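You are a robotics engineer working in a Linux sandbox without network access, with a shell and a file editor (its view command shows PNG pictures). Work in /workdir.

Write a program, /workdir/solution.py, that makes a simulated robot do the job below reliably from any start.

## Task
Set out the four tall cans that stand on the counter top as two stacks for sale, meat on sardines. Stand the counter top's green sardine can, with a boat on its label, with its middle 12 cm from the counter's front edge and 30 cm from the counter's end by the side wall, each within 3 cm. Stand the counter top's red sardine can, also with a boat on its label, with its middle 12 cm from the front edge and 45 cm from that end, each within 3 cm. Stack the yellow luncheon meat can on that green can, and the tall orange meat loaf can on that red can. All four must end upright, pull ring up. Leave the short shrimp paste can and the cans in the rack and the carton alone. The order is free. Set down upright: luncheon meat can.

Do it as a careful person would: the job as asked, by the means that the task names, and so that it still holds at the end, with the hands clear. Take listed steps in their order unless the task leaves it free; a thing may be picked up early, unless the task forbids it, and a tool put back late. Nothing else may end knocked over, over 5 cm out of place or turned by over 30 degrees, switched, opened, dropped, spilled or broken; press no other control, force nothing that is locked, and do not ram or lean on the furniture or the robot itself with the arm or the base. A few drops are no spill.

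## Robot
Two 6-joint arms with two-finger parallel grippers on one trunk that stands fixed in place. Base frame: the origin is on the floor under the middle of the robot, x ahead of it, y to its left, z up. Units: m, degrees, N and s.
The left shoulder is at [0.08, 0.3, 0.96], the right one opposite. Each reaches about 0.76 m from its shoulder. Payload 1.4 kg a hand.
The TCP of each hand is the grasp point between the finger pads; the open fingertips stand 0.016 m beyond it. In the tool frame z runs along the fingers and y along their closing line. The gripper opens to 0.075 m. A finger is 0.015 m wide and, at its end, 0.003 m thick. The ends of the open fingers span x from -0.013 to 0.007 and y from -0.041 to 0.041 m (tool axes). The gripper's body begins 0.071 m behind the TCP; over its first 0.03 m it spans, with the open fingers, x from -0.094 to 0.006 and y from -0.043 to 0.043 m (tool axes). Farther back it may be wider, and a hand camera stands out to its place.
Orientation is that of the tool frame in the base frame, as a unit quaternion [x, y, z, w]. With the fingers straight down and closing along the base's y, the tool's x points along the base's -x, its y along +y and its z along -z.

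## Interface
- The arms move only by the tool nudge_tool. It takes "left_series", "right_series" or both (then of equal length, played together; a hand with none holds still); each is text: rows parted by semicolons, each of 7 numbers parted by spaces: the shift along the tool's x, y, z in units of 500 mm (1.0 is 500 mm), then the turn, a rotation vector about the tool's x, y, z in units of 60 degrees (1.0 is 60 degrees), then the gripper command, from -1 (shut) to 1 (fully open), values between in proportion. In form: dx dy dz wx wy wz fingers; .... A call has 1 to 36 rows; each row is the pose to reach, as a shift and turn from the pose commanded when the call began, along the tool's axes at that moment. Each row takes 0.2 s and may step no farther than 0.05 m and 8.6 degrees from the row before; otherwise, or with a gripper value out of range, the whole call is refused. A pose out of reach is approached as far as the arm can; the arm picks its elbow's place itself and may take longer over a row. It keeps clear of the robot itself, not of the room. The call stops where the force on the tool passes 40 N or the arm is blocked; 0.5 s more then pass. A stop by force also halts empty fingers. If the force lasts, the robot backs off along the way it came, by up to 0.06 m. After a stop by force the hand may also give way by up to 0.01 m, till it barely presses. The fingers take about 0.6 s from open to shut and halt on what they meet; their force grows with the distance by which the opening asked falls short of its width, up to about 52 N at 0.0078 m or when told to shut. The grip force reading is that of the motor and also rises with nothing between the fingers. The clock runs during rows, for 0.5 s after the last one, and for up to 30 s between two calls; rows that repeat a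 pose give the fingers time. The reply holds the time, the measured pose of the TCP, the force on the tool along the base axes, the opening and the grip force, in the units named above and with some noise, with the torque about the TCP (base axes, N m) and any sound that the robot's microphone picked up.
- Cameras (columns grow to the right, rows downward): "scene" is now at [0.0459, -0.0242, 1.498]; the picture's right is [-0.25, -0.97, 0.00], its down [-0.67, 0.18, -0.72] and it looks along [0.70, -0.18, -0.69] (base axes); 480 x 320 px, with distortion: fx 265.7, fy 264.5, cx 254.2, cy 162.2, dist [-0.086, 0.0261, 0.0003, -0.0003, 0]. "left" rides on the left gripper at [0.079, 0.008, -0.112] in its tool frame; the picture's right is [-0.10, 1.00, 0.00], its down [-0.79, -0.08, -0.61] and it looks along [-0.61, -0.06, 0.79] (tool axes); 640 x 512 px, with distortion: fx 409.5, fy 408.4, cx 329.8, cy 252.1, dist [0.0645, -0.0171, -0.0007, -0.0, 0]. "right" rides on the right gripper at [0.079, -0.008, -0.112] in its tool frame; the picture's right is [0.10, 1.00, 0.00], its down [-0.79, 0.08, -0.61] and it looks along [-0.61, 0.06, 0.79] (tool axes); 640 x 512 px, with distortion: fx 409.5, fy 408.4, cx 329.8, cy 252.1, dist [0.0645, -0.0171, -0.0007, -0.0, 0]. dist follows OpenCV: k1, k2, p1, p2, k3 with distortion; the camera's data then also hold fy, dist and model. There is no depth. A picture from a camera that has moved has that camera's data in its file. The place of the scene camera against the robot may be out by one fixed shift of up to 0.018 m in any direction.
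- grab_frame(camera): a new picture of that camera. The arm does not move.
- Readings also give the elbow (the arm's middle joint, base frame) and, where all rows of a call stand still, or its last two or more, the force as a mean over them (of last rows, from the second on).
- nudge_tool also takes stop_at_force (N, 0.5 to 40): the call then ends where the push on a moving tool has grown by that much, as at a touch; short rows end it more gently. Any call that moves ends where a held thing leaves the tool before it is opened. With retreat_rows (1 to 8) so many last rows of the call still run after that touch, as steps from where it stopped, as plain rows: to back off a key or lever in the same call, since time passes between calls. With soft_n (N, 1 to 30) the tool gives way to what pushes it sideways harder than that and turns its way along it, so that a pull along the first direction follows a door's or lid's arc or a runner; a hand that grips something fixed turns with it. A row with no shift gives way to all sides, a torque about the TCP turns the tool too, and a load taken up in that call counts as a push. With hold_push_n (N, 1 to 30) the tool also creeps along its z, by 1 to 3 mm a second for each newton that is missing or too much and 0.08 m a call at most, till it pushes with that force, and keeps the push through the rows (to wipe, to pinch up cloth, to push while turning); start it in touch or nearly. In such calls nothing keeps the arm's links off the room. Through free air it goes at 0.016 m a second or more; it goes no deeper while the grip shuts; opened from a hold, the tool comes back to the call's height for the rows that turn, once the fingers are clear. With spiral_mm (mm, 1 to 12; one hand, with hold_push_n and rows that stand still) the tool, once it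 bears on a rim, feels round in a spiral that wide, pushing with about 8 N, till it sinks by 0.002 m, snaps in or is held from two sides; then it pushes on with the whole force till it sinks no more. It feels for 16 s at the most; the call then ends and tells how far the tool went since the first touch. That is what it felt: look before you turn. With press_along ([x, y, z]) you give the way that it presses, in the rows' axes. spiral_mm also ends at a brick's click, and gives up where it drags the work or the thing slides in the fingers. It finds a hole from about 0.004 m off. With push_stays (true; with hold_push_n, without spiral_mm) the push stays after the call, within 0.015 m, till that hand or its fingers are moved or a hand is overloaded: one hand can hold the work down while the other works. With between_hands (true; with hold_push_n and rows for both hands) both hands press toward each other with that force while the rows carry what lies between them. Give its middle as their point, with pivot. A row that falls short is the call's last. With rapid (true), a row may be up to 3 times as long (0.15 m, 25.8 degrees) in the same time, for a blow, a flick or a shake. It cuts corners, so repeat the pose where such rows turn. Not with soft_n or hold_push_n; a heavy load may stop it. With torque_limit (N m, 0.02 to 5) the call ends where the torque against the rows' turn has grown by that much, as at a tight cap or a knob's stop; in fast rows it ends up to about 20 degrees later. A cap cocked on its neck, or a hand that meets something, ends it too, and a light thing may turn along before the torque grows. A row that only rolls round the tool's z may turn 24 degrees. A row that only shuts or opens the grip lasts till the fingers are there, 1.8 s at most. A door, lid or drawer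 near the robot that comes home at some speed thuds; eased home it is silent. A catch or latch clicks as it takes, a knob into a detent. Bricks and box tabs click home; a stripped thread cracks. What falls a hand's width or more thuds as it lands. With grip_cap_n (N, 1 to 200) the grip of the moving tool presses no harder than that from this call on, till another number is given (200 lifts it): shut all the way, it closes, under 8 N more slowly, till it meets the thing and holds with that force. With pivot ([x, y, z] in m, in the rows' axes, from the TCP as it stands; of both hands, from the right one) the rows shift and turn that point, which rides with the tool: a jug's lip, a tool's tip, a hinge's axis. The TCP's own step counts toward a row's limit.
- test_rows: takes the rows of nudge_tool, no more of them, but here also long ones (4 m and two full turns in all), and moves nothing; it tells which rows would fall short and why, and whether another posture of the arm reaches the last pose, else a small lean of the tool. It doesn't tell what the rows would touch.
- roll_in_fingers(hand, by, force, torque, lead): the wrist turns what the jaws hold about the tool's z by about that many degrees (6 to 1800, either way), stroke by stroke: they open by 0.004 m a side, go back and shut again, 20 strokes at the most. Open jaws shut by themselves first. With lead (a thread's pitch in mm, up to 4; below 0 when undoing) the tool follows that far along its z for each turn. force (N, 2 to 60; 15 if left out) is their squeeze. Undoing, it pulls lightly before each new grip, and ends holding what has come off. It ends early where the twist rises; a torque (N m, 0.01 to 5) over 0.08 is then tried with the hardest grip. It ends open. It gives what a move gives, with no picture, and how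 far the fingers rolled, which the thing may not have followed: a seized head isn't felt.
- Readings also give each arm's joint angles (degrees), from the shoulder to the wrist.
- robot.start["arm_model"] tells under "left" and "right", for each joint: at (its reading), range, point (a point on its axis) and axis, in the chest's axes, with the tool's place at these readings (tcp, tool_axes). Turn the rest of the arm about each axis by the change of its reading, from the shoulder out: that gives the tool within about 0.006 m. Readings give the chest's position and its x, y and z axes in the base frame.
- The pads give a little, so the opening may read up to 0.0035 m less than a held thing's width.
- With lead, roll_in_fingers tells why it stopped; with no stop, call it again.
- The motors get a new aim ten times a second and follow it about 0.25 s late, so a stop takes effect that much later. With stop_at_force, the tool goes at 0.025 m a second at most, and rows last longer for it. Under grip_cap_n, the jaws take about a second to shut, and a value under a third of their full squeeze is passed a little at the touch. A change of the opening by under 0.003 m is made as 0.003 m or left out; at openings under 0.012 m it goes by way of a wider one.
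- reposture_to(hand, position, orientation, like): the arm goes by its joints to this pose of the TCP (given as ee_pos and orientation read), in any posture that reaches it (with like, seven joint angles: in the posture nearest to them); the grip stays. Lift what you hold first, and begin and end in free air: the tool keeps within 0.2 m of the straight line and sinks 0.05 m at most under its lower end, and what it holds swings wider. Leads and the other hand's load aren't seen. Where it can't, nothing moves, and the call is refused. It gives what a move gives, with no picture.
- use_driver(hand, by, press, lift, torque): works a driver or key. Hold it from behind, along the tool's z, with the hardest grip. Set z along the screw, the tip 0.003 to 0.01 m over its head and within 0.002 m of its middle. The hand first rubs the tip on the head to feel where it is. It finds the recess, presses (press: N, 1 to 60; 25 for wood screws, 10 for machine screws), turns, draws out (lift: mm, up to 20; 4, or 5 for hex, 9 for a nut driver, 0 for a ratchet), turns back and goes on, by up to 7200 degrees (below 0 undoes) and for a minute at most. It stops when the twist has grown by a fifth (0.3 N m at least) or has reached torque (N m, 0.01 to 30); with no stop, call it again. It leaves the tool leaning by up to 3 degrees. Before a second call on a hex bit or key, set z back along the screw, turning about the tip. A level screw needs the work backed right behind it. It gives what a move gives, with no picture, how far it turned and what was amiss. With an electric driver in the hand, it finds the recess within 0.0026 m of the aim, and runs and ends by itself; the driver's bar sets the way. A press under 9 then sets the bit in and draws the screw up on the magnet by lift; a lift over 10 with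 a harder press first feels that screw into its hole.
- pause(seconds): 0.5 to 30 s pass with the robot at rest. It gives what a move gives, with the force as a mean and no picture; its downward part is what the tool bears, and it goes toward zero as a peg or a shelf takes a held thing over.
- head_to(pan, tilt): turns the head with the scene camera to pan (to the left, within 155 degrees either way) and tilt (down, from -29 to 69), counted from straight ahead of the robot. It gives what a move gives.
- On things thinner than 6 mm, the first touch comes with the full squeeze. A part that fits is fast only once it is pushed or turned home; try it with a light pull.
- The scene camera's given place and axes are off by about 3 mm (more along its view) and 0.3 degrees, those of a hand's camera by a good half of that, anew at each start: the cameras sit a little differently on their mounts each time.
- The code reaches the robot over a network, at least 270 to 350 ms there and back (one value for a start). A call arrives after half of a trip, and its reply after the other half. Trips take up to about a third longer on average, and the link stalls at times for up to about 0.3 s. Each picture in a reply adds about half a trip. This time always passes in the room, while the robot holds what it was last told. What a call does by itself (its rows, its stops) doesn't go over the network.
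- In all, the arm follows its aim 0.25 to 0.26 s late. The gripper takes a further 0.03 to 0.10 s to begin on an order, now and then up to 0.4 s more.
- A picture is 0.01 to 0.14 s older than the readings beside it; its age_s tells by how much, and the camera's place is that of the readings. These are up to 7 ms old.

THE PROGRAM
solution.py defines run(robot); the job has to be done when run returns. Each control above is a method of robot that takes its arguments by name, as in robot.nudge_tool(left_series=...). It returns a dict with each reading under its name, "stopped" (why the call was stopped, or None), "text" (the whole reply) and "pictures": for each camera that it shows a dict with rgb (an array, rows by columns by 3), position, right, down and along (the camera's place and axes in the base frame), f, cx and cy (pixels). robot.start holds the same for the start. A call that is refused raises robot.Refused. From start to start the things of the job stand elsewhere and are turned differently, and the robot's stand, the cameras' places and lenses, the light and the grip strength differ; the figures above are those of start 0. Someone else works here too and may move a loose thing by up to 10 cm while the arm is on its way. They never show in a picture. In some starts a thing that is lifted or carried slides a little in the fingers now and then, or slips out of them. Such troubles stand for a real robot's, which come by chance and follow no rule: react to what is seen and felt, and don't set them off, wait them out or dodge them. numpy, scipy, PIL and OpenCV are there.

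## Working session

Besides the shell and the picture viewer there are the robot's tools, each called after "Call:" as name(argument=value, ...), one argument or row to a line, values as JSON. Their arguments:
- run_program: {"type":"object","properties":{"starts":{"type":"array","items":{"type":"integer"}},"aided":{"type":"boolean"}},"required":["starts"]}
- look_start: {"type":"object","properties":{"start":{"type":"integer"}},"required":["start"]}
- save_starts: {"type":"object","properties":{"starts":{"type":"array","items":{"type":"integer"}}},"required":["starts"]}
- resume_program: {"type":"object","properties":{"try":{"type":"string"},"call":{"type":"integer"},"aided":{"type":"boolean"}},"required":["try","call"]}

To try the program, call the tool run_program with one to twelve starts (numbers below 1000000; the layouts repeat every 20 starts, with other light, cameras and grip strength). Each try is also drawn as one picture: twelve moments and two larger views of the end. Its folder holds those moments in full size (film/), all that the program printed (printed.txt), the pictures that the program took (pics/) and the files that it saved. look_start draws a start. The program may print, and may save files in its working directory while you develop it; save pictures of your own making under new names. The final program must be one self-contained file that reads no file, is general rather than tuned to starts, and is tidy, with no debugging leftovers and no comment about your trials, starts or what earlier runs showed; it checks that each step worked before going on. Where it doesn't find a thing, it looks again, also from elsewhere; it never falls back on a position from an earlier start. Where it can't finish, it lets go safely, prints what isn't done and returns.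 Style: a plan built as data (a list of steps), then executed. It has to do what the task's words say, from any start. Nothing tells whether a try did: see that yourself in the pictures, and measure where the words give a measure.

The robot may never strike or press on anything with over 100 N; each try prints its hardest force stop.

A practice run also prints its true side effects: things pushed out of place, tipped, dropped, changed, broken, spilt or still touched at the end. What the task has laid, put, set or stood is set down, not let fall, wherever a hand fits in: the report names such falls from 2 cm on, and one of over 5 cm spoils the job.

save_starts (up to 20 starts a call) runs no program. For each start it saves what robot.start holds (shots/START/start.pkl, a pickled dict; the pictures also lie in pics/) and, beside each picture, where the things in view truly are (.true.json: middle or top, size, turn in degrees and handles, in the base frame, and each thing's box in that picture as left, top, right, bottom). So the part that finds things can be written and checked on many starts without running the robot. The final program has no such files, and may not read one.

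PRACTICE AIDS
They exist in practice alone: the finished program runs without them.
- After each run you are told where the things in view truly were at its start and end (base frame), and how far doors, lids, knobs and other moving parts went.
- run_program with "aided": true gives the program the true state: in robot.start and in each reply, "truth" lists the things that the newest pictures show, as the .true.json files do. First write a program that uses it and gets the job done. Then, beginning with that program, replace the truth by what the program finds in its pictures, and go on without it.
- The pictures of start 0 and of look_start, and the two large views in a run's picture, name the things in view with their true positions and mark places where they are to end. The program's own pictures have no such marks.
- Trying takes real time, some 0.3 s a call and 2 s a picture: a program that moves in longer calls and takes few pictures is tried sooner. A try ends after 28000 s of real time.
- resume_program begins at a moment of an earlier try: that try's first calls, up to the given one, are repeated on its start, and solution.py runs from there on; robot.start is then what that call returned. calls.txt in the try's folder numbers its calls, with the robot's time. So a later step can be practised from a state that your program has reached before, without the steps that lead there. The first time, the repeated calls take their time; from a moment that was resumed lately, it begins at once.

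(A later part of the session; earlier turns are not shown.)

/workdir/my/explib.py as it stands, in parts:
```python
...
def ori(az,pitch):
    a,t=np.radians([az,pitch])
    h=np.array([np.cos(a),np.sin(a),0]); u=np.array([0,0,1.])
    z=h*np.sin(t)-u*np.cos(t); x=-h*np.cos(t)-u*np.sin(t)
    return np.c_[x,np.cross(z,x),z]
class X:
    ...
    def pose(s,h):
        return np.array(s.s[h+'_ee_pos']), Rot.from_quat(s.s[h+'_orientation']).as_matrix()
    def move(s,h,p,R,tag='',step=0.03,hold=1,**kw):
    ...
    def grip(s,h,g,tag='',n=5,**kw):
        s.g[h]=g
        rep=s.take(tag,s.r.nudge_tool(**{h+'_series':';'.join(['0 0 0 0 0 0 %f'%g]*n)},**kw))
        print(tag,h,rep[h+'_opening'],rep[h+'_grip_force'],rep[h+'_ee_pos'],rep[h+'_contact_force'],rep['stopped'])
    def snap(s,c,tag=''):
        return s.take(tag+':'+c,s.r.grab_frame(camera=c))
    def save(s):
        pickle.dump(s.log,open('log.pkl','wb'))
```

```bash
cd /workdir; ls -R runs/003_start1 | head -50; head -c 300 runs/003_start1/printed.txt; cat runs/003_start1/calls.txt | cut -c1-150; python3 -c "
import pickle,cv2,numpy as np
L=pickle.load(open('runs/003_start1/log.pkl','rb'))
ims=[]
for tag,r in L:
    print(tag,[(t['name'][:4],t['centre']) for t in r['truth'] if 'can' in t['name']])
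    if ':' in tag:
        for c,p in r['pictures'].items(): ims.append(cv2.resize(p['rgb'][:,:,::-1],(768,512) if c=='scene' else (640,512)))
cv2.imwrite('my/a.png',np.vstack([np.hstack(ims[:2]),np.hstack(ims[2:])]))
"
```

```text
runs/003_start1:
calls.txt
film
film.png
log.pkl
pics
printed.txt
solution.py

runs/003_start1/film:
00_0s.png
01_0s.png
02_6s.png
03_6s.png
04_6s.png
05_7s.png
06_7s.png
07_11s.png
08_11s.png
09_11s.png
10_11s.png
11_11s.png

runs/003_start1/pics:
000_left.json
000_left.png
000_right.json
000_right.png
000_scene.json
000_scene.png
005_right.json
005_right.png
006_scene.json
006_scene.png
009_right.json
009_right.png
010_scene.json
010_scene.png
/workdir/runs/003_start1
[{'name': 'boat-label sardine can', 'centre': [0.52, -0.086, 0.964], 'size': [0.054, 0.054, 0.088], 'yaw': -17.0, 'tilt': 0, 'foot_top_z': [0.92, 1.007]}, {'name': 'counter top', 'top': [0.62, 0.3, 0.92], 'size': [1.2, 0.54], 'yaw': -90.0}, {'name': 'boat-label sardine can',1 1.7 s nudge_tool
2 4.7 s nudge_tool
3 5.9 s nudge_tool
4 6.2 s grab_frame
5 6.7 s grab_frame
6 8.6 s nudge_tool
7 9.8 s nudge_tool
8 10.1 s grab_frame
9 10.6 s grab_frame
start [('boat', [0.52, -0.086, 0.964]), ('boat', [0.528, 0.203, 0.964]), ('lunc', [0.58, 0.0, 0.964]), ('meat', [0.56, 0.111, 0.964])]
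up [('boat', [0.52, -0.086, 0.964]), ('boat', [0.528, 0.203, 0.964]), ('lunc', [0.58, 0.0, 0.964]), ('meat', [0.56, 0.111, 0.964])]
far [('boat', [0.52, -0.086, 0.964]), ('boat', [0.528, 0.203, 0.964]), ('lunc', [0.58, 0.0, 0.964]), ('meat', [0.56, 0.111, 0.964]), ('shri', [0.74, 0.06, 0.947])]
far2 [('boat', [0.52, -0.086, 0.964]), ('boat', [0.528, 0.203, 0.964]), ('lunc', [0.58, 0.0, 0.964]), ('meat', [0.56, 0.111, 0.964]), ('shri', [0.74, 0.06, 0.947])]
far:right [('boat', [0.52, -0.086, 0.964]), ('boat', [0.528, 0.203, 0.964]), ('lunc', [0.58, 0.0, 0.964]), ('meat', [0.56, 0.111, 0.964]), ('shri', [0.74, 0.06, 0.947])]
far:scene [('boat', [0.52, -0.086, 0.964]), ('boat', [0.528, 0.203, 0.964]), ('lunc', [0.58, 0.0, 0.964]), ('meat', [0.56, 0.111, 0.964]), ('shri', [0.74, 0.06, 0.947])]
pre [('boat', [0.501, -0.172, 0.964]), ('boat', [0.528, 0.203, 0.964]), ('lunc', [0.58, 0.0, 0.964]), ('meat', [0.56, 0.111, 0.964]), ('shri', [0.74, 0.06, 0.947])]
pre2 [('boat', [0.501, -0.172, 0.964]), ('boat', [0.528, 0.203, 0.964]), ('lunc', [0.58, 0.0, 0.964]), ('meat', [0.56, 0.111, 0.964]), ('shri', [0.74, 0.06, 0.947])]
pre:right [('boat', [0.501, -0.172, 0.964]), ('boat', [0.528, 0.203, 0.964]), ('lunc', [0.58, 0.0, 0.964]), ('meat', [0.56, 0.111, 0.964]), ('shri', [0.74, 0.06, 0.947])]
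pre:scene [('boat', [0.501, -0.172, 0.964]), ('boat', [0.528, 0.203, 0.964]), ('lunc', [0.58, 0.0, 0.964]), ('meat', [0.56, 0.111, 0.964]), ('shri', [0.74, 0.06, 0.947])]
```

View /workdir/my/a.png

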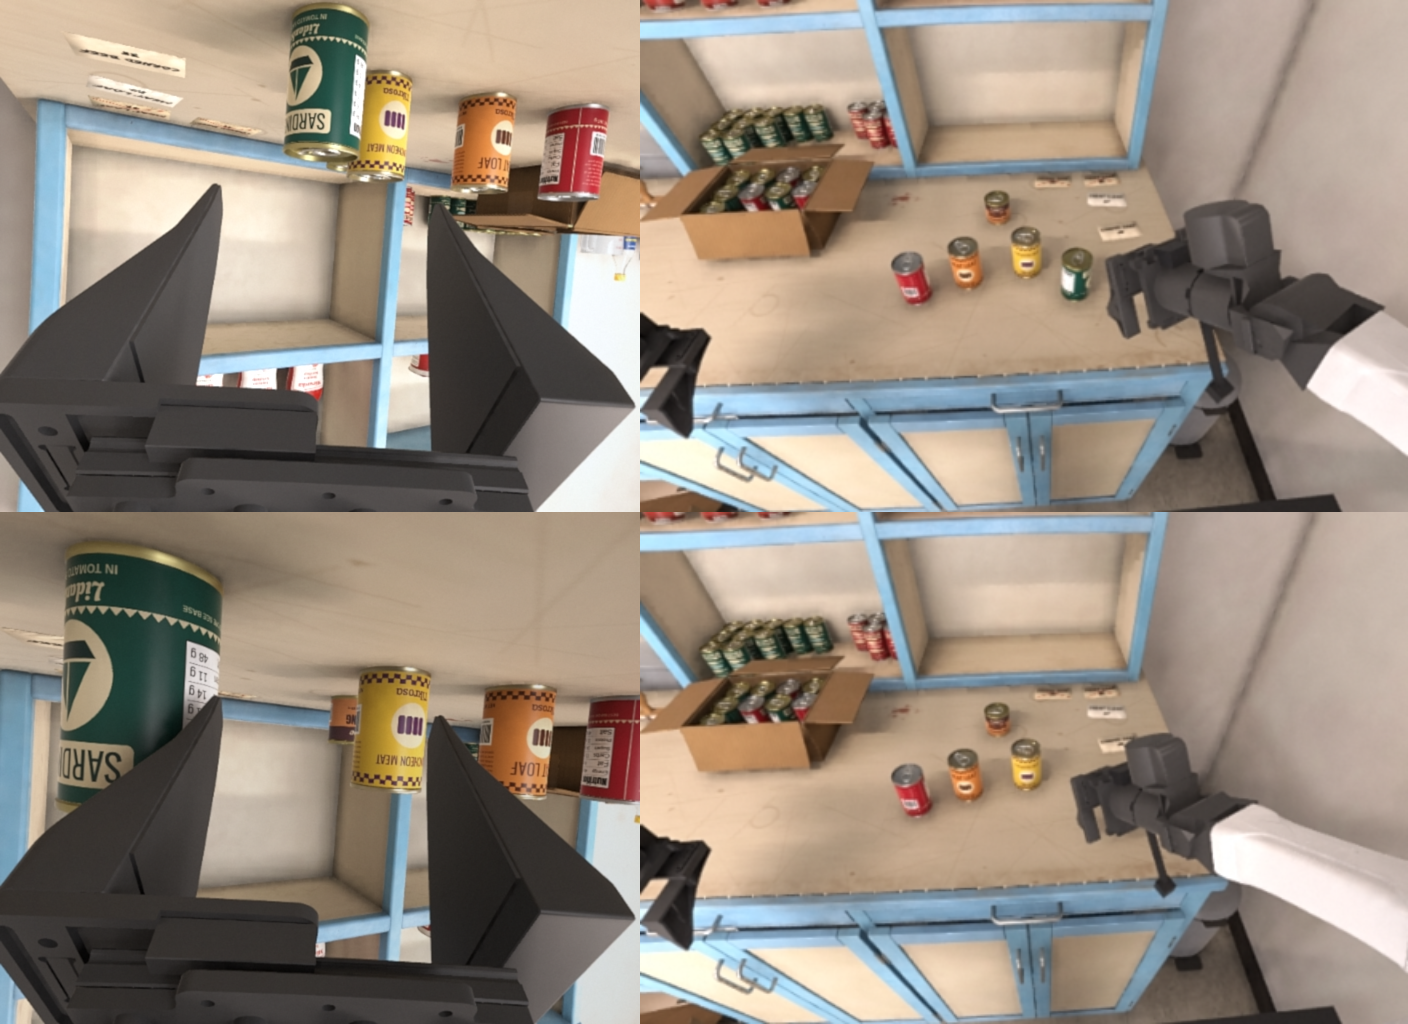

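```bash
cd /workdir; cat > my/vis.py <<'E'
import numpy as np, cv2, pickle, json
def proj(cam,P):
    P=np.atleast_2d(P)-np.array(cam['position'])
    x=P@np.array(cam['right']); y=P@np.array(cam['down']); z=P@np.array(cam['along'])
    x=x/z;y=y/z;r=x*x+y*y;k1,k2,p1,p2,k3=cam['dist']
    s=1+k1*r+k2*r*r+k3*r**3
    return np.c_[cam['f']*(x*s+2*p1*x*y+p2*(r+2*x*x))+cam['cx'], cam['fy']*(y*s+p1*(r+2*y*y)+2*p2*x*y)+cam['cy']]
def draw(im,cam,c,S,h=0.088,col=(255,0,255)):
    a=np.linspace(0,2*np.pi,40)
    for z in (-h/2,h/2):
        uv=(proj(cam,np.array(c)+np.c_[0.027*np.cos(a),0.027*np.sin(a),0*a+z])+0.5)*S-0.5
        cv2.polylines(im,[np.int32(uv*16)],False,col,1,cv2.LINE_AA,4)
E
python3 -c "
import sys; sys.path.insert(0,'my')
from vis import *
L=dict(pickle.load(open('runs/003_start1/log.pkl','rb')))
r=L['pre:right']; cam=r['pictures']['right']; print({k:v for k,v in cam.items() if k!='rgb'})
im=cv2.resize(cam['rgb'][:,:,::-1],None,fx=2,fy=2,interpolation=cv2.INTER_CUBIC)
for t in r['truth']:
    if 'can' in t['name']: draw(im,cam,t['centre'],2,t['size'][2])
im=im[:660]
r=L['start']; cam=r['pictures']['scene']
im2=cv2.resize(cam['rgb'][:,:,::-1],None,fx=5,fy=5,interpolation=cv2.INTER_CUBIC)
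for t in r['truth']:
    if 'can' in t['name']: draw(im2,cam,t['centre'],5,t['size'][2])
uv=(proj(cam,np.r_[np.linspace([0.338,0.5,0.92],[0.338,-0.318,0.92],20),np.linspace([0.338,-0.318,0.92],[0.9,-0.318,0.92],20)])+0.5)*5-0.5
cv2.polylines(im2,[np.int32(uv)],False,(255,0,255),1)
cv2.imwrite('my/a.png',np.vstack([im,im2[480:1280,650:650+1280]]))
"
```

```text
{'position': array([ 0.3263, -0.1839,  0.9777]), 'right': array([-0.4669,  0.8806, -0.0808]), 'down': array([-0.0745,  0.0518,  0.9959]), 'along': array([0.8812, 0.471 , 0.0414]), 'f': 409.5, 'cx': 329.8, 'cy': 252.1, 'fy': 408.4, 'dist': array([ 0.0645, -0.0171, -0.0007, -0.    ,  0.    ]), 'model': 'radial', 'age_s': 0.04}
```

View /workdir/my/a.png

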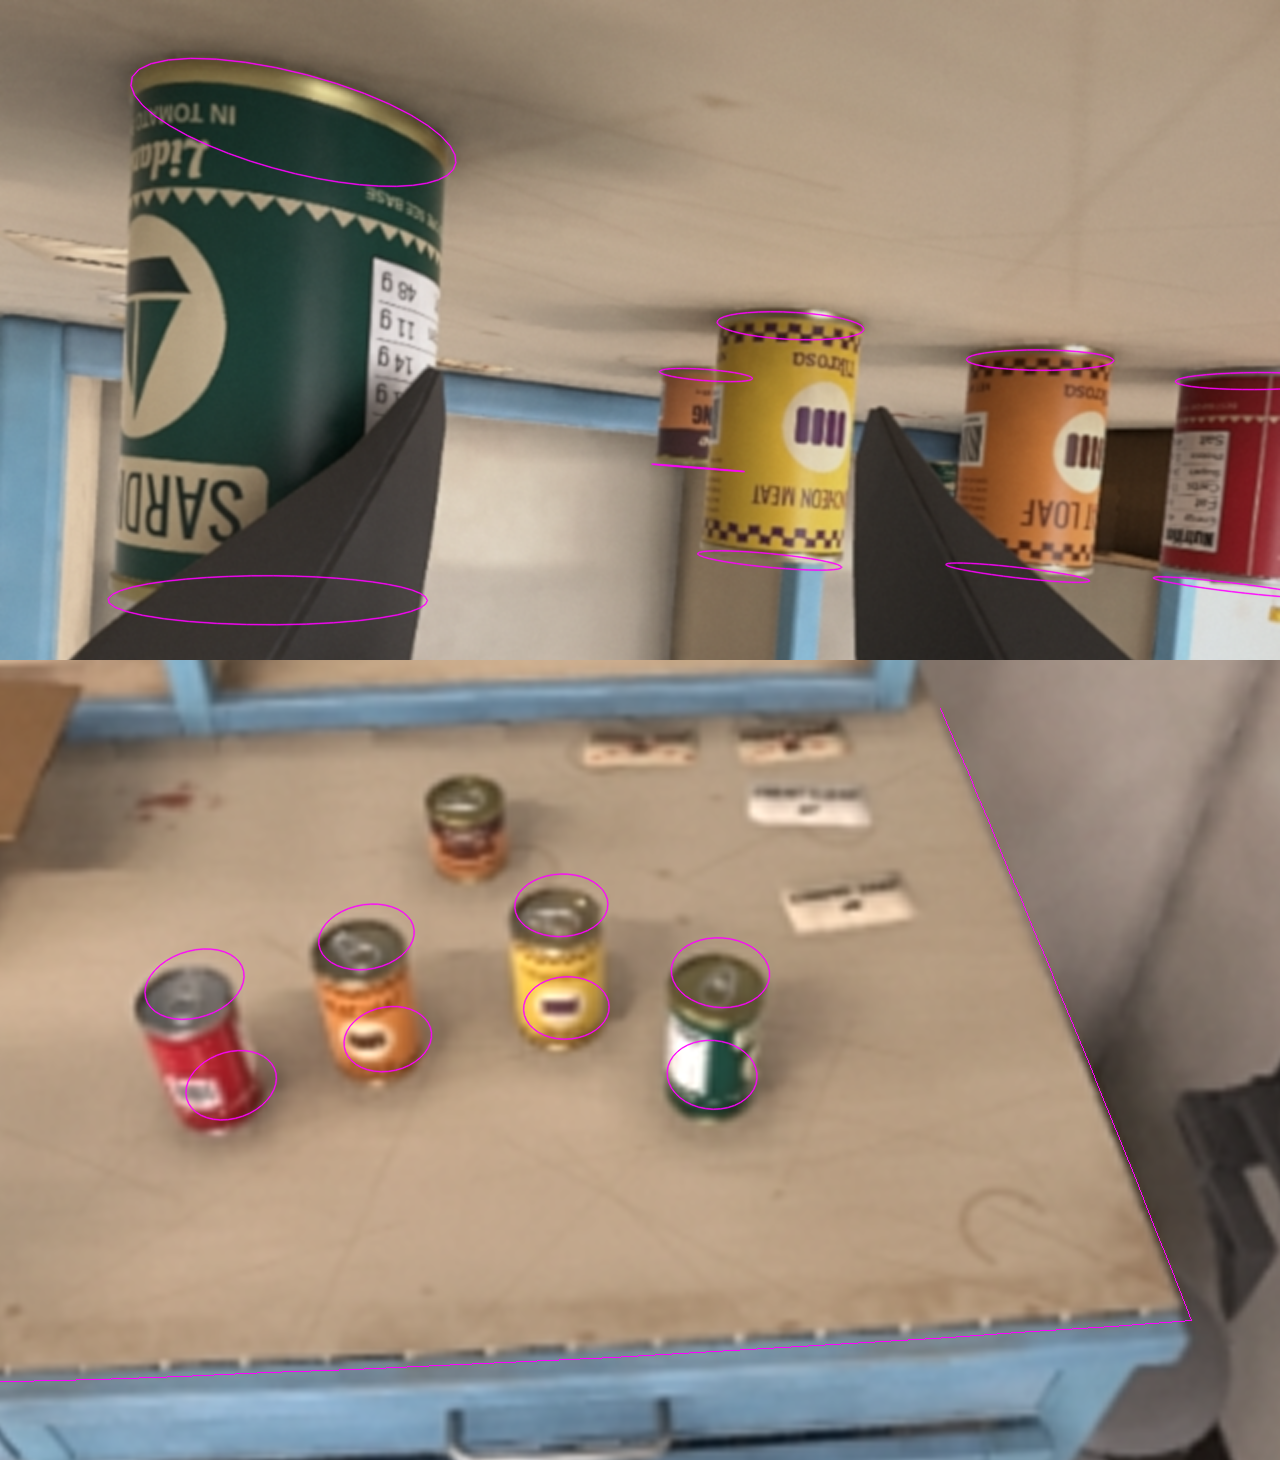

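```bash
cd /workdir; cat > my/exp2.py <<'E'
UP=np.array([0,0,1.])
def hv(az): return np.array([np.cos(np.radians(az)),np.sin(np.radians(az)),0])
def run(robot):
    x=X(robot)
    T=[t for t in robot.start['truth']]
    boats=sorted([t for t in T if t['name'].startswith('boat')],key=lambda t:t['centre'][1])
    cans={'green':boats[0],'red':boats[1],'yellow':[t for t in T if t['name'].startswith('lunch')][0],'orange':[t for t in T if t['name'].startswith('meat')][0]}
    pos={k:np.array(v['centre']) for k,v in cans.items()}
    tilt={k:0 for k in cans}
    fl=[t for t in T if 'front flap' in t['name']]; ct=[t for t in T if t['name']=='counter top']
    c=np.array(ct[0]['top'][:2]) if ct else np.array(fl[0]['centre'][:2])-[0.023,0.25]
    goal={'green':np.r_[c+[-0.162,-0.318],0.964],'red':np.r_[c+[-0.162,-0.168],0.964]}
    def upd(tag=''):
        for t in x.s['truth']:
            n=t['name']
            if n.startswith('boat'): k=min(('green','red'),key=lambda k:np.linalg.norm(pos[k]-t['centre']))
            elif n.startswith('lunch'): k='yellow'
            elif n.startswith('meat'): k='orange'
            else: continue
            if np.linalg.norm(pos[k]-t['centre'])>0.0015 or tilt[k]!=t['tilt']: print('   TRUE',tag,k,t['centre'],t['tilt'],t['foot_top_z'])
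            pos[k]=np.array(t['centre']); tilt[k]=t['tilt']
    def look(h,tag,other=False,scene=True):
        x.snap(h,tag); upd(tag)
        if scene: x.snap('scene',tag); upd(tag)
        if other: x.snap('left' if h=='right' else 'right',tag); upd(tag)
    sg={'right':1,'left':-1}
    def park(h): x.move(h,[0.33,-0.30*sg[h],1.09],ori(10*sg[h],55),'park')
    try:
        for h in sg:
            p,R=x.pose(h)
            if p[2]<0.99: x.move(h,[p[0],p[1],1.0],R,'up')
            park(h)
        look('right','survey',True)
        for k,h,base in (('green','right',None),('red','left',None),('yellow','right','green'),('orange','left','red')):
            o='left' if h=='right' else 'right'
            az=sg[h]*(42 if base else 25); a=hv(az); R=ori(az,57)
            for attempt in range(3):
                p0=pos[k].copy(); g=p0+0.016*UP
                x.move(h,g-0.13*a+0.06*UP,R,k+'-far'); look(h,k+'-far')
                if np.linalg.norm(pos[k]-p0)>0.01: continue
                x.move(h,g-0.07*a+0.055*UP,R,k+'-mid'); look(h,k+'-mid',scene=False)
                if np.linalg.norm(pos[k]-p0)>0.01: continue
                x.move(h,g-0.06*a,R,k+'-pre',hold=2); look(h,k+'-pre',scene=False)
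                if np.linalg.norm(pos[k]-p0)>0.01:
                    x.move(h,g-0.06*a+0.06*UP,R,k+'-back'); continue
                break
            x.move(h,g+0.006*a,R,k+'-at',step=0.015,hold=2); look(h,k+'-at',scene=False)
            x.grip(h,-1,k+'-shut'); look(h,k+'-shut',scene=False)
            p,R=x.pose(h); off=p-pos[k]
            x.move(h,p+0.025*UP,R,k+'-lift',step=0.015); look(h,k+'-lift',scene=False)
            if x.s[h+'_opening']<0.04: print('LOST',k); return
            if base:
                x.move(h,p-0.05*a+0.10*UP,R,k+'-lift2',step=0.02); look(h,k+'-lift2',scene=False)
                t=pos[base]+0.088*UP
                ao=sg[o]*(50 if o=='left' else 55)
                x.move(o,t-hv(ao)*0.19+0.02*UP+[-0.03,0,0],ori(ao,55),'observe')
            else:
                t=goal[k]
                x.move(h,p-0.05*a+0.025*UP,R,k+'-lift2',step=0.02); look(h,k+'-lift2',scene=False)
            if x.s[h+'_opening']<0.04: print('LOST',k); return
            x.move(h,t+off+0.02*UP,R,k+'-over',step=0.02,hold=2); look(h,k+'-over',bool(base))
            if x.s[h+'_opening']<0.04: print('LOST',k); return
            if base: t=pos[base]+0.088*UP
            p,R=x.pose(h); d=t+0.008*UP-pos[k]
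            x.move(h,p+d,R,k+'-near',step=0.01,hold=2); look(h,k+'-near',bool(base),False)
            for i in range(5):
                p,R=x.pose(h)
                x.move(h,p-0.003*UP,R,k+'-down%d'%i,step=0.003,hold=2); look(o if base else h,k+'-down%d'%i,scene=False)
            x.grip(h,1,k+'-open'); look(h,k+'-open',bool(base),False)
            p,R=x.pose(h)
            x.move(h,p-0.07*a+0.02*UP,R,k+'-out',step=0.02); look(h,k+'-out',scene=False)
            x.move(h,p-0.10*a+(0.03 if base else 0.08)*UP,R,k+'-out2',step=0.02)
            park(h)
            if base: park(o)
            look(h,k+'-done')
    finally:
        x.save()
E
cat my/explib.py my/exp2.py > solution.py
```

```text
(no output)
```

Call:
run_program(
  starts=[4],
  aided=true,
)

```text
start 4: the program ran to its end; ended at 172 s after 140 calls; force stops 0; side effects: none; picture: runs/004_start4/film.png
truly, at the start (base frame, m): boat-label sardine can middle [0.563, -0.162, 0.964], turned -148.0 degrees; counter top top [0.62, 0.25, 0.92], turned -90.0 degrees; boat-label sardine can middle [0.557, 0.152, 0.964], turned 77.0 degrees; luncheon meat can middle [0.58, -0.035, 0.964], turned 31.0 degrees; meat loaf can middle [0.592, 0.073, 0.964], turned 167.0 degrees; card drawer middle [0.498, 0.532, 0.848], slid to 0.0 (shut 0.0, open 0.28); sardine carton front flap middle [0.643, 0.5, 0.983], turned to 248.0 degrees (shut 0.0, open 252.0); cloth drawer middle [0.498, -0.041, 0.848], slid to 0.0 (shut 0.0, open 0.28)
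truly, at the end (base frame, m): boat-label sardine can middle [0.454, -0.071, 0.964], turned -151.0 degrees; counter top top [0.62, 0.25, 0.92], turned -90.0 degrees; boat-label sardine can middle [0.463, 0.082, 0.964], turned 76.0 degrees; luncheon meat can middle [0.455, -0.07, 1.051], turned 32.0 degrees; meat loaf can middle [0.555, 0.094, 0.964], turned 169.0 degrees; shrimp paste can middle [0.74, 0.01, 0.947], turned -90.0 degrees; cloth drawer middle [0.498, -0.041, 0.848], slid to 0.0 (shut 0.0, open 0.28); sardine carton right flap middle [0.755, 0.329, 1.017], turned to 186.0 degrees (shut 0.0, open 194.0); price card middle [0.68, -0.25, 0.92], turned -82.0 degrees; crossed-out price card middle [0.87, -0.12, 0.92], turned -94.0 degrees; fish-label sardine can middle [0.812, 0.413, 0.968], turned -88.0 degrees; sardine carton front flap middle [0.643, 0.5, 0.983], turned to 248.0 degrees (shut 0.0, open 252.0); price card middle [0.79, -0.24, 0.92], turned -96.0 degrees; fish-label sardine can middle [0.755, 0.471, 0.968], turned 2.0 degrees
truly, parts that move: card drawer slides from 0 (shut) to 280 (open) mm: 0 at the start, 0 to 0 on the way, 0 at the end; sardine carton front flap turns from 0 (shut) to 252 (open) degrees: 248 at the start, 248 to 248 on the way, 248 at the end; cloth drawer slides from 0 (shut) to 280 (open) mm: 0 at the start, 0 to 0 on the way, 0 at the end; sardine carton right flap turns from 0 (shut) to 194 (open) degrees: 186 at the start, 186 to 186 on the way, 186 at the end
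g [0. 0. 0.] F [1.9, -0.3, 0.0] stop None [] 0.0526 [26.0, 3.0, 0.0, 100.4, 21.2, 76.6, -9.1]
   TRUE yellow-down3 yellow [0.453, -0.071, 1.053] 1 [1.009, 1.098]
yellow-down4 right t 137.0 err mm [1.  0.4 1. ] deg [ 0.1 -0.2 -0. ] F [2.3, 0.6, 1.2] stop None [] 0.0526 [26.0, 3.0, 0.0, 101.0, 20.2, 76.6, -9.1]
   TRUE yellow-down4 yellow [0.454, -0.07, 1.052] 1 [1.007, 1.096]
yellow-open right 0.0749 0.3 [0.4623, -0.0694, 1.0581] [3.3, 1.1, 1.2] None
   TRUE yellow-open yellow [0.455, -0.07, 1.051] 0 [1.007, 1.095]
yellow-out right t 142.5 err mm [2.7 2.6 6.3] deg [ 0.8 -1.2 -0.4] F [2.1, 0.4, 1.5] stop None [] 0.0749 [22.3, -11.3, 0.0, 109.1, 23.9, 73.7, -10.7]
yellow-out2 right t 144.5 err mm [-0.5  0.1 -0.5] deg [-0.1  0.1  0.2] F [2.1, 1.3, 1.6] stop None [] 0.0749 [19.7, -16.9, 0.0, 111.3, 29.3, 71.3, -12.9]
park right t 146.8 err mm [ 0.7 -1.3  0.6] deg [-0.1  0.1  0.1] F [2.2, 1.1, 2.0] stop None [] 0.0749 [-7.3, -35.2, 0.0, 117.9, 43.6, 75.8, -10.2]
park left t 149.4 err mm [ 5.2 -2.4  2.2] deg [ 0.1 -0.4 -0.5] F [-1.7, -2.3, -3.2] stop None [] 0.0749 [-6.0, -34.7, 0.0, 117.8, 42.6, 76.6, -9.7]
orange-far left t 153.3 err mm [-3.1  1.4  0.9] deg [-0.2  0.2  0.4] F [-5.5, 1.8, -0.7] stop None [] 0.0749 [10.1, 4.5, 0.0, 101.5, 21.4, 63.9, -18.2]
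orange-mid left t 156.0 err mm [ 0.9 -0.1  0.9] deg [ 0.  -0.4 -0.6] F [-6.3, 1.4, -1.9] stop None [] 0.0749 [14.5, 16.7, 0.0, 88.6, 20.7, 66.8, -16.3]
orange-pre left t 158.2 err mm [ 5.8 -0.6 14.2] deg [-0.8 -1.9 -0.1] F [0.2, 0.0, 4.2] stop None [] 0.0749 [15.0, 19.7, 0.0, 95.3, 9.1, 67.4, -15.3]
orange-at left t 161.0 err mm [ -4.2   0.  -11.2] deg [0.2 0.9 0.2] F [-4.6, 2.6, -0.8] stop None [] 0.0749 [19.0, 33.3, 0.0, 79.4, 13.4, 71.0, -12.9]
orange-shut left 0.0526 55.2 [0.5926, 0.069, 0.9684] [-4.9, 1.8, 0.0] None
orange-lift left t 165.7 err mm [ -6.    2.6 -12.9] deg [ 1.   2.5 -0. ] F [-5.6, 2.6, -3.6] stop None [] 0.0526 [19.0, 33.6, 0.0, 74.2, 21.4, 71.2, -12.9]
   TRUE orange-lift orange [0.585, 0.074, 0.976] 3 [0.93, 1.021]
orange-lift2 left t 168.8 err mm [ 4.3 -4.  -5.6] deg [-0.1 -0.7  0.2] F [-0.1, -0.9, -0.4] stop stopped in row 6 (left hand): the held thing left the tool; the commanded pose is now the measured one [] 0.0 [16.9, 23.1, 0.0, 73.2, 30.0, 69.7, -14.2]
   TRUE orange-lift2 orange [0.555, 0.094, 0.964] 0 [0.92, 1.007]
observe right t 172.1 err mm [-1.4 -2.7 -4.5] deg [-0.5  0.8 -0.7] F [-1.6, -0.8, -2.4] stop None [] 0.0749 [34.0, -19.4, 0.0, 114.8, 32.2, 73.5, -12.0]
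LOST orange
```

View /workdir/runs/004_start4/film.png

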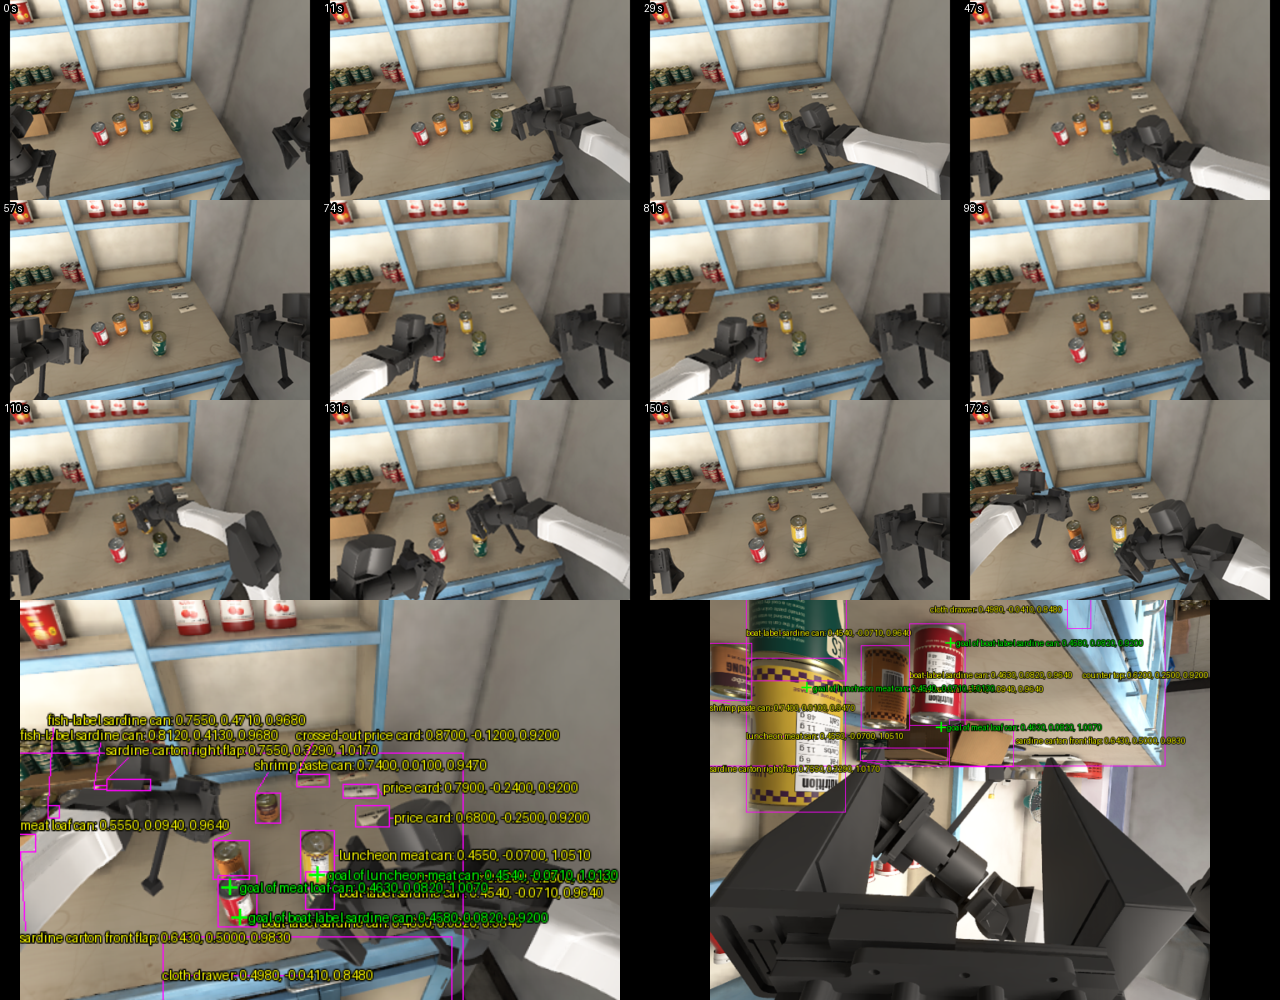

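```bash
cd /workdir; sed -e 's/\[\] //; s/stop None //' runs/004_start4/printed.txt | cut -c1-112 | head -84
```

```text
park right t 2.9 err mm [0.1 1.  1.3] deg [0.3 0.2 0.4] F [0.3, -1.8, 3.1] 0.0749 [-6.9, -35.2, 0.0, 117.8, 43.9
park left t 6.0 err mm [-0.7 -0.1  0.4] deg [-0.1  0.7  0.1] F [0.7, -1.0, 2.6] 0.0749 [-6.7, -35.0, 0.0, 117.6,
green-far right t 9.9 err mm [-3.  -4.4 -3.8] deg [-0.2  0.6 -1.3] F [-3.3, -1.0, -1.0] 0.0749 [6.6, -11.5, 0.0,
green-mid right t 12.7 err mm [-0.2  1.2  3.3] deg [-0.1 -0.6  0.9] F [-3.2, -1.4, -1.8] 0.0749 [10.0, 1.3, 0.0,
green-pre right t 15.0 err mm [ 3.6 -0.4  6.6] deg [ 0.2 -0.6  0.3] F [0.4, -1.0, 2.3] 0.0749 [10.2, 6.0, 0.0, 1
green-at right t 17.9 err mm [-1.8  1.  -4. ] deg [-0.  -0.4 -0.1] F [-5.1, -1.2, -1.4] 0.0749 [13.0, 19.1, 0.0,
green-shut right 0.0526 55.3 [0.5675, -0.1585, 0.9762] [-4.0, -1.2, 0.1] None
green-lift right t 22.5 err mm [ -6.2  -1.6 -19.8] deg [-0.7  3.2 -0. ] F [-3.5, -0.9, -3.5] 0.0526 [13.1, 19.2,
   TRUE green-lift green [0.555, -0.162, 0.968] 3 [0.923, 1.014]
green-lift2 right t 24.7 err mm [ 2.5  2.3 -3.4] deg [ 0.1  1.1 -0.2] F [4.2, 1.0, -0.6] 0.0526 [11.8, 9.0, 0.0,
   TRUE green-lift2 green [0.518, -0.177, 0.985] 1 [0.941, 1.029]
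green-over right t 27.9 err mm [-1.2 -4.5 -1.2] deg [-1.3 -0.2  0.6] F [4.0, 0.7, -0.8] 0.0526 [32.0, 4.6, 0.0, 
   TRUE green-over green [0.456, -0.07, 0.981] 2 [0.937, 1.026]
green-near right t 30.6 err mm [0.4 0.1 8.9] deg [ 0.7 -1.2 -0.1] F [0.0, -0.5, 1.5] 0.0526 [32.1, 4.7, 0.0, 113
   TRUE green-near green [0.459, -0.069, 0.981] 1 [0.937, 1.026]
green-down0 right t 32.8 err mm [ 0.1 -0.2  0. ] deg [-0.   0.1 -0. ] F [-0.2, -0.9, 0.8] 0.0526 [32.1, 4.9, 0.0
   TRUE green-down0 green [0.458, -0.069, 0.978] 1 [0.934, 1.023]
green-down1 right t 35.1 err mm [-0.3  0.1  0. ] deg [ 0.  -0.2  0. ] F [-0.2, -1.2, -0.1] 0.0526 [32.1, 5.0, 0.
   TRUE green-down1 green [0.458, -0.068, 0.975] 1 [0.931, 1.02]
green-down2 right t 37.4 err mm [ 0.4  0.5 -0.6] deg [-0.   0.2 -0. ] F [0.1, -0.7, 0.1] 0.0526 [32.1, 5.3, 0.0,
   TRUE green-down2 green [0.459, -0.068, 0.972] 1 [0.927, 1.016]
green-down3 right t 39.6 err mm [-0.3 -0.2  0.4] deg [ 0.  -0.2  0. ] F [0.0, -1.0, 0.9] 0.0526 [32.1, 5.4, 0.0,
   TRUE green-down3 green [0.458, -0.068, 0.969] 1 [0.924, 1.014]
green-down4 right t 41.9 err mm [0.3 0.5 0.4] deg [0. 0. 0.] F [0.1, -1.4, -0.2] 0.0526 [32.2, 5.7, 0.0, 116.2, 
   TRUE green-down4 green [0.459, -0.068, 0.967] 1 [0.922, 1.011]
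green-open right 0.0749 0.2 [0.4673, -0.0651, 0.9846] [-1.0, -1.3, -0.4] None
   TRUE green-open green [0.46, -0.069, 0.964] 0 [0.92, 1.007]
green-out right t 47.3 err mm [5.6 2.6 3.9] deg [ 1.1 -1.4 -0.1] F [4.4, 1.9, 1.5] 0.0749 [33.8, -10.3, 0.0, 127
green-out2 right t 49.8 err mm [-2.1 -0.2 -6.6] deg [-0.6  0.7  0. ] F [0.3, -0.1, -2.1] 0.0749 [35.3, -18.5, 0.
park right t 52.3 err mm [-0.1 -2.9 -0.4] deg [ 0.   0.2 -0.7] F [1.8, 1.3, -2.8] 0.0749 [-7.4, -35.4, 0.0, 118.
red-far left t 55.7 err mm [-2.6  0.6 -3.1] deg [ 0.4 -0.   0.4] F [-2.5, 0.6, -1.9] 0.0749 [9.5, -12.8, 0.0, 11
red-mid left t 58.6 err mm [-1.5 -0.5  3.2] deg [-0.2 -0.2 -0.7] F [-4.3, 1.8, -0.9] 0.0749 [11.8, 0.3, 0.0, 107
red-pre left t 61.0 err mm [4.9 0.2 7.6] deg [-0.1 -0.7 -0.2] F [-0.1, 1.0, 1.5] 0.0749 [12.1, 5.3, 0.0, 114.3, 
red-at left t 63.8 err mm [-0.6 -0.6 -2.1] deg [-0.1 -0.7  0.2] F [-4.0, 1.3, -0.8] 0.0749 [14.5, 18.3, 0.0, 100
red-shut left 0.0523 55.2 [0.5623, 0.1489, 0.9774] [-4.5, 2.0, -0.7] None
red-lift left t 68.5 err mm [ -6.6   1.6 -20.1] deg [0.8 3.1 0. ] F [-3.4, 1.8, -3.6] 0.0523 [14.5, 18.5, 0.0, 9
   TRUE red-lift red [0.55, 0.154, 0.969] 3 [0.923, 1.014]
red-lift2 left t 70.8 err mm [ 0.9 -2.4 -2.5] deg [0.4 1.1 0.5] F [7.5, -3.5, -0.5] 0.0523 [13.5, 7.9, 0.0, 107.
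   TRUE red-lift2 red [0.512, 0.169, 0.986] 1 [0.941, 1.03]
red-over left t 73.9 err mm [ 0.2  3.  -1.8] deg [ 0.8 -0.2 -0.5] F [3.4, -1.7, -0.6] 0.0523 [29.7, 3.5, 0.0, 11
   TRUE red-over red [0.459, 0.087, 0.982] 1 [0.938, 1.026]
red-near left t 76.6 err mm [1.  0.8 7.8] deg [-0.4 -1.  -0.1] F [0.4, 0.3, 0.3] 0.0523 [30.3, 3.6, 0.0, 115.5, 
   TRUE red-near red [0.459, 0.083, 0.98] 2 [0.935, 1.025]
red-down0 left t 78.9 err mm [-0.2 -0.1  1.7] deg [-0.2 -0.2  0. ] F [1.2, 0.9, 0.3] 0.0523 [30.4, 3.6, 0.0, 115
red-down1 left t 81.2 err mm [ 0.  -0.2  0.4] deg [0. 0. 0.] F [0.2, 1.8, 0.3] 0.0523 [30.4, 3.7, 0.0, 116.4, 1.
   TRUE red-down1 red [0.459, 0.083, 0.976] 2 [0.931, 1.021]
red-down2 left t 83.5 err mm [ 0.1 -0.4 -0.5] deg [0. 0. 0.] F [0.5, 0.2, 0.1] 0.0523 [30.4, 4.0, 0.0, 116.9, 0.
   TRUE red-down2 red [0.459, 0.082, 0.973] 2 [0.928, 1.017]
red-down3 left t 85.7 err mm [0.4 0.  0.8] deg [-0.  -0.1  0. ] F [0.1, 1.3, 0.4] 0.0523 [30.4, 4.2, 0.0, 117.3,
   TRUE red-down3 red [0.459, 0.082, 0.97] 2 [0.926, 1.015]
red-down4 left t 87.9 err mm [-0.3 -0.2 -0.2] deg [0. 0. 0.] F [0.5, 0.5, 0.7] 0.0523 [30.4, 4.4, 0.0, 117.8, -0
   TRUE red-down4 red [0.459, 0.082, 0.967] 2 [0.922, 1.012]
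red-open left 0.0749 0.1 [0.4671, 0.0745, 0.9854] [0.8, 0.1, 0.5] None
   TRUE red-open red [0.462, 0.083, 0.964] 0 [0.92, 1.007]
red-out left t 93.0 err mm [ 5.  -1.6  1.4] deg [-0.4 -1.2 -0. ] F [4.4, -2.9, 0.1] 0.0749 [31.7, -11.8, 0.0, 12
red-out2 left t 95.4 err mm [-2.1  1.  -5.6] deg [0.4 0.3 0.1] F [1.5, 1.3, -1.8] 0.0749 [32.9, -20.5, 0.0, 121.
park left t 97.8 err mm [-0.9 -2.   2.1] deg [-0.3  0.1  0.1] F [-0.6, -2.2, -2.1] 0.0749 [-6.2, -35.5, 0.0, 117
yellow-far right t 101.7 err mm [-7.2  2.   0. ] deg [-0.1  0.6 -0. ] F [-3.3, -1.9, -2.4] 0.0749 [17.3, 3.3, 0.
yellow-mid right t 104.5 err mm [-1.1  1.2  4.7] deg [ 0.1 -0.6  0.8] F [-3.9, -0.8, 0.6] 0.0749 [20.3, 16.1, 0.
yellow-pre right t 106.9 err mm [ 6.   2.5 14.8] deg [ 1.  -1.8  0.2] F [0.1, -1.4, 3.2] 0.0745 [20.6, 19.8, 0.0
yellow-at right t 109.7 err mm [ -3.   -2.1 -14.2] deg [-0.4  0.9 -0.2] F [-5.5, -3.4, -1.2] 0.0749 [23.5, 34.1,
   TRUE yellow-at green [0.454, -0.071, 0.964] 0 [0.92, 1.007]
yellow-shut right 0.053 55.2 [0.5818, -0.0329, 0.9657] [-2.2, -1.8, -0.8] None
yellow-lift right t 114.4 err mm [ -6.4  -3.6 -15.8] deg [-1.2  3.  -0. ] F [-0.2, -0.1, -1.9] 0.053 [23.5, 34.5
   TRUE yellow-lift yellow [0.572, -0.037, 0.972] 3 [0.926, 1.017]
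yellow-lift2 right t 117.3 err mm [  0.5   3.6 -14.9] deg [-0.7  1.2 -0.3] F [-0.4, 0.7, -4.2] 0.053 [22.1, 23.6
   TRUE yellow-lift2 yellow [0.541, -0.061, 1.048] 1 [1.004, 1.093]
observe left t 120.5 err mm [-3.7  4.  -1.9] deg [0.2 0.4 0.7] F [-0.9, 1.7, -1.8] 0.0749 [39.4, -25.0, 0.0, 118
yellow-over right t 122.8 err mm [-1.3 -3.8  2.9] deg [ 0.1 -0.5  0.4] F [2.8, 1.0, 0.9] 0.053 [25.7, 3.0, 0.0, 
   TRUE yellow-over yellow [0.452, -0.073, 1.075] 0 [1.031, 1.119]
yellow-near right t 126.1 err mm [-0.1 -0.4  4.9] deg [ 0.1 -0.4 -0.2] F [2.9, 0.1, 0.6] 0.0526 [25.9, 3.0, 0.0,
   TRUE yellow-near yellow [0.453, -0.071, 1.065] 1 [1.021, 1.109]
yellow-down0 right t 128.6 err mm [-0.5  0.5  0.1] deg [-0.   0.1  0. ] F [2.5, -0.1, -0.1] 0.0526 [25.9, 3.0, 0
   TRUE yellow-down0 yellow [0.453, -0.071, 1.062] 1 [1.018, 1.106]
yellow-down1 right t 130.6 err mm [ 0.   0.1 -0.5] deg [0.  0.  0.1] F [1.8, -0.4, -0.3] 0.0526 [26.0, 3.0, 0.0,
   TRUE yellow-down1 yellow [0.453, -0.071, 1.059] 1 [1.015, 1.103]
yellow-down2 right t 132.8 err mm [ 0.1  0.2 -0. ] deg [0. 0. 0.] F [1.4, -0.2, 0.7] 0.0526 [26.0, 3.0, 0.0, 99.
   TRUE yellow-down2 yellow [0.453, -0.071, 1.056] 1 [1.011, 1.1]
yellow-down3 right t 134.9 err mm [-0.2 -0.1  0.9] deg [0. 0. 0.] F [1.9, -0.3, 0.0] 0.0526 [26.0, 3.0, 0.0, 100
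   TRUE yellow-down3 yellow [0.453, -0.071, 1.053] 1 [1.009, 1.098]
yellow-down4 right t 137.0 err mm [1.  0.4 1. ] deg [ 0.1 -0.2 -0. ] F [2.3, 0.6, 1.2] 0.0526 [26.0, 3.0, 0.0, 1
   TRUE yellow-down4 yellow [0.454, -0.07, 1.052] 1 [1.007, 1.096]
yellow-open right 0.0749 0.3 [0.4623, -0.0694, 1.0581] [3.3, 1.1, 1.2] None
   TRUE yellow-open yellow [0.455, -0.07, 1.051] 0 [1.007, 1.095]
```

```bash
cd /workdir; cat > my/sheet.py <<'E'
import pickle,cv2,numpy as np,sys
L=pickle.load(open(sys.argv[1]+'/log.pkl','rb'))
ims=[]
for want in sys.argv[2:]:
    for tag,r in L:
        if tag==want:
            for c,p in r['pictures'].items():
                im=p['rgb'][:,:,::-1]
                im=cv2.resize(im[40:296,90:410],(640,512),interpolation=cv2.INTER_CUBIC) if c=='scene' else im[::-1,::-1].copy()
                cv2.putText(im,tag,(5,20),0,0.7,(255,255,255),2); ims.append(im)
while len(ims)%3: ims.append(0*ims[0])
cv2.imwrite('my/a.png',np.vstack([np.hstack(ims[i:i+3]) for i in range(0,len(ims),3)]))
E
python3 my/sheet.py runs/004_start4 yellow-far:right yellow-mid:right yellow-pre:right yellow-shut:right yellow-over:right yellow-near:right yellow-near:left yellow-over:scene yellow-out:right
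```

```text
(no output)
```

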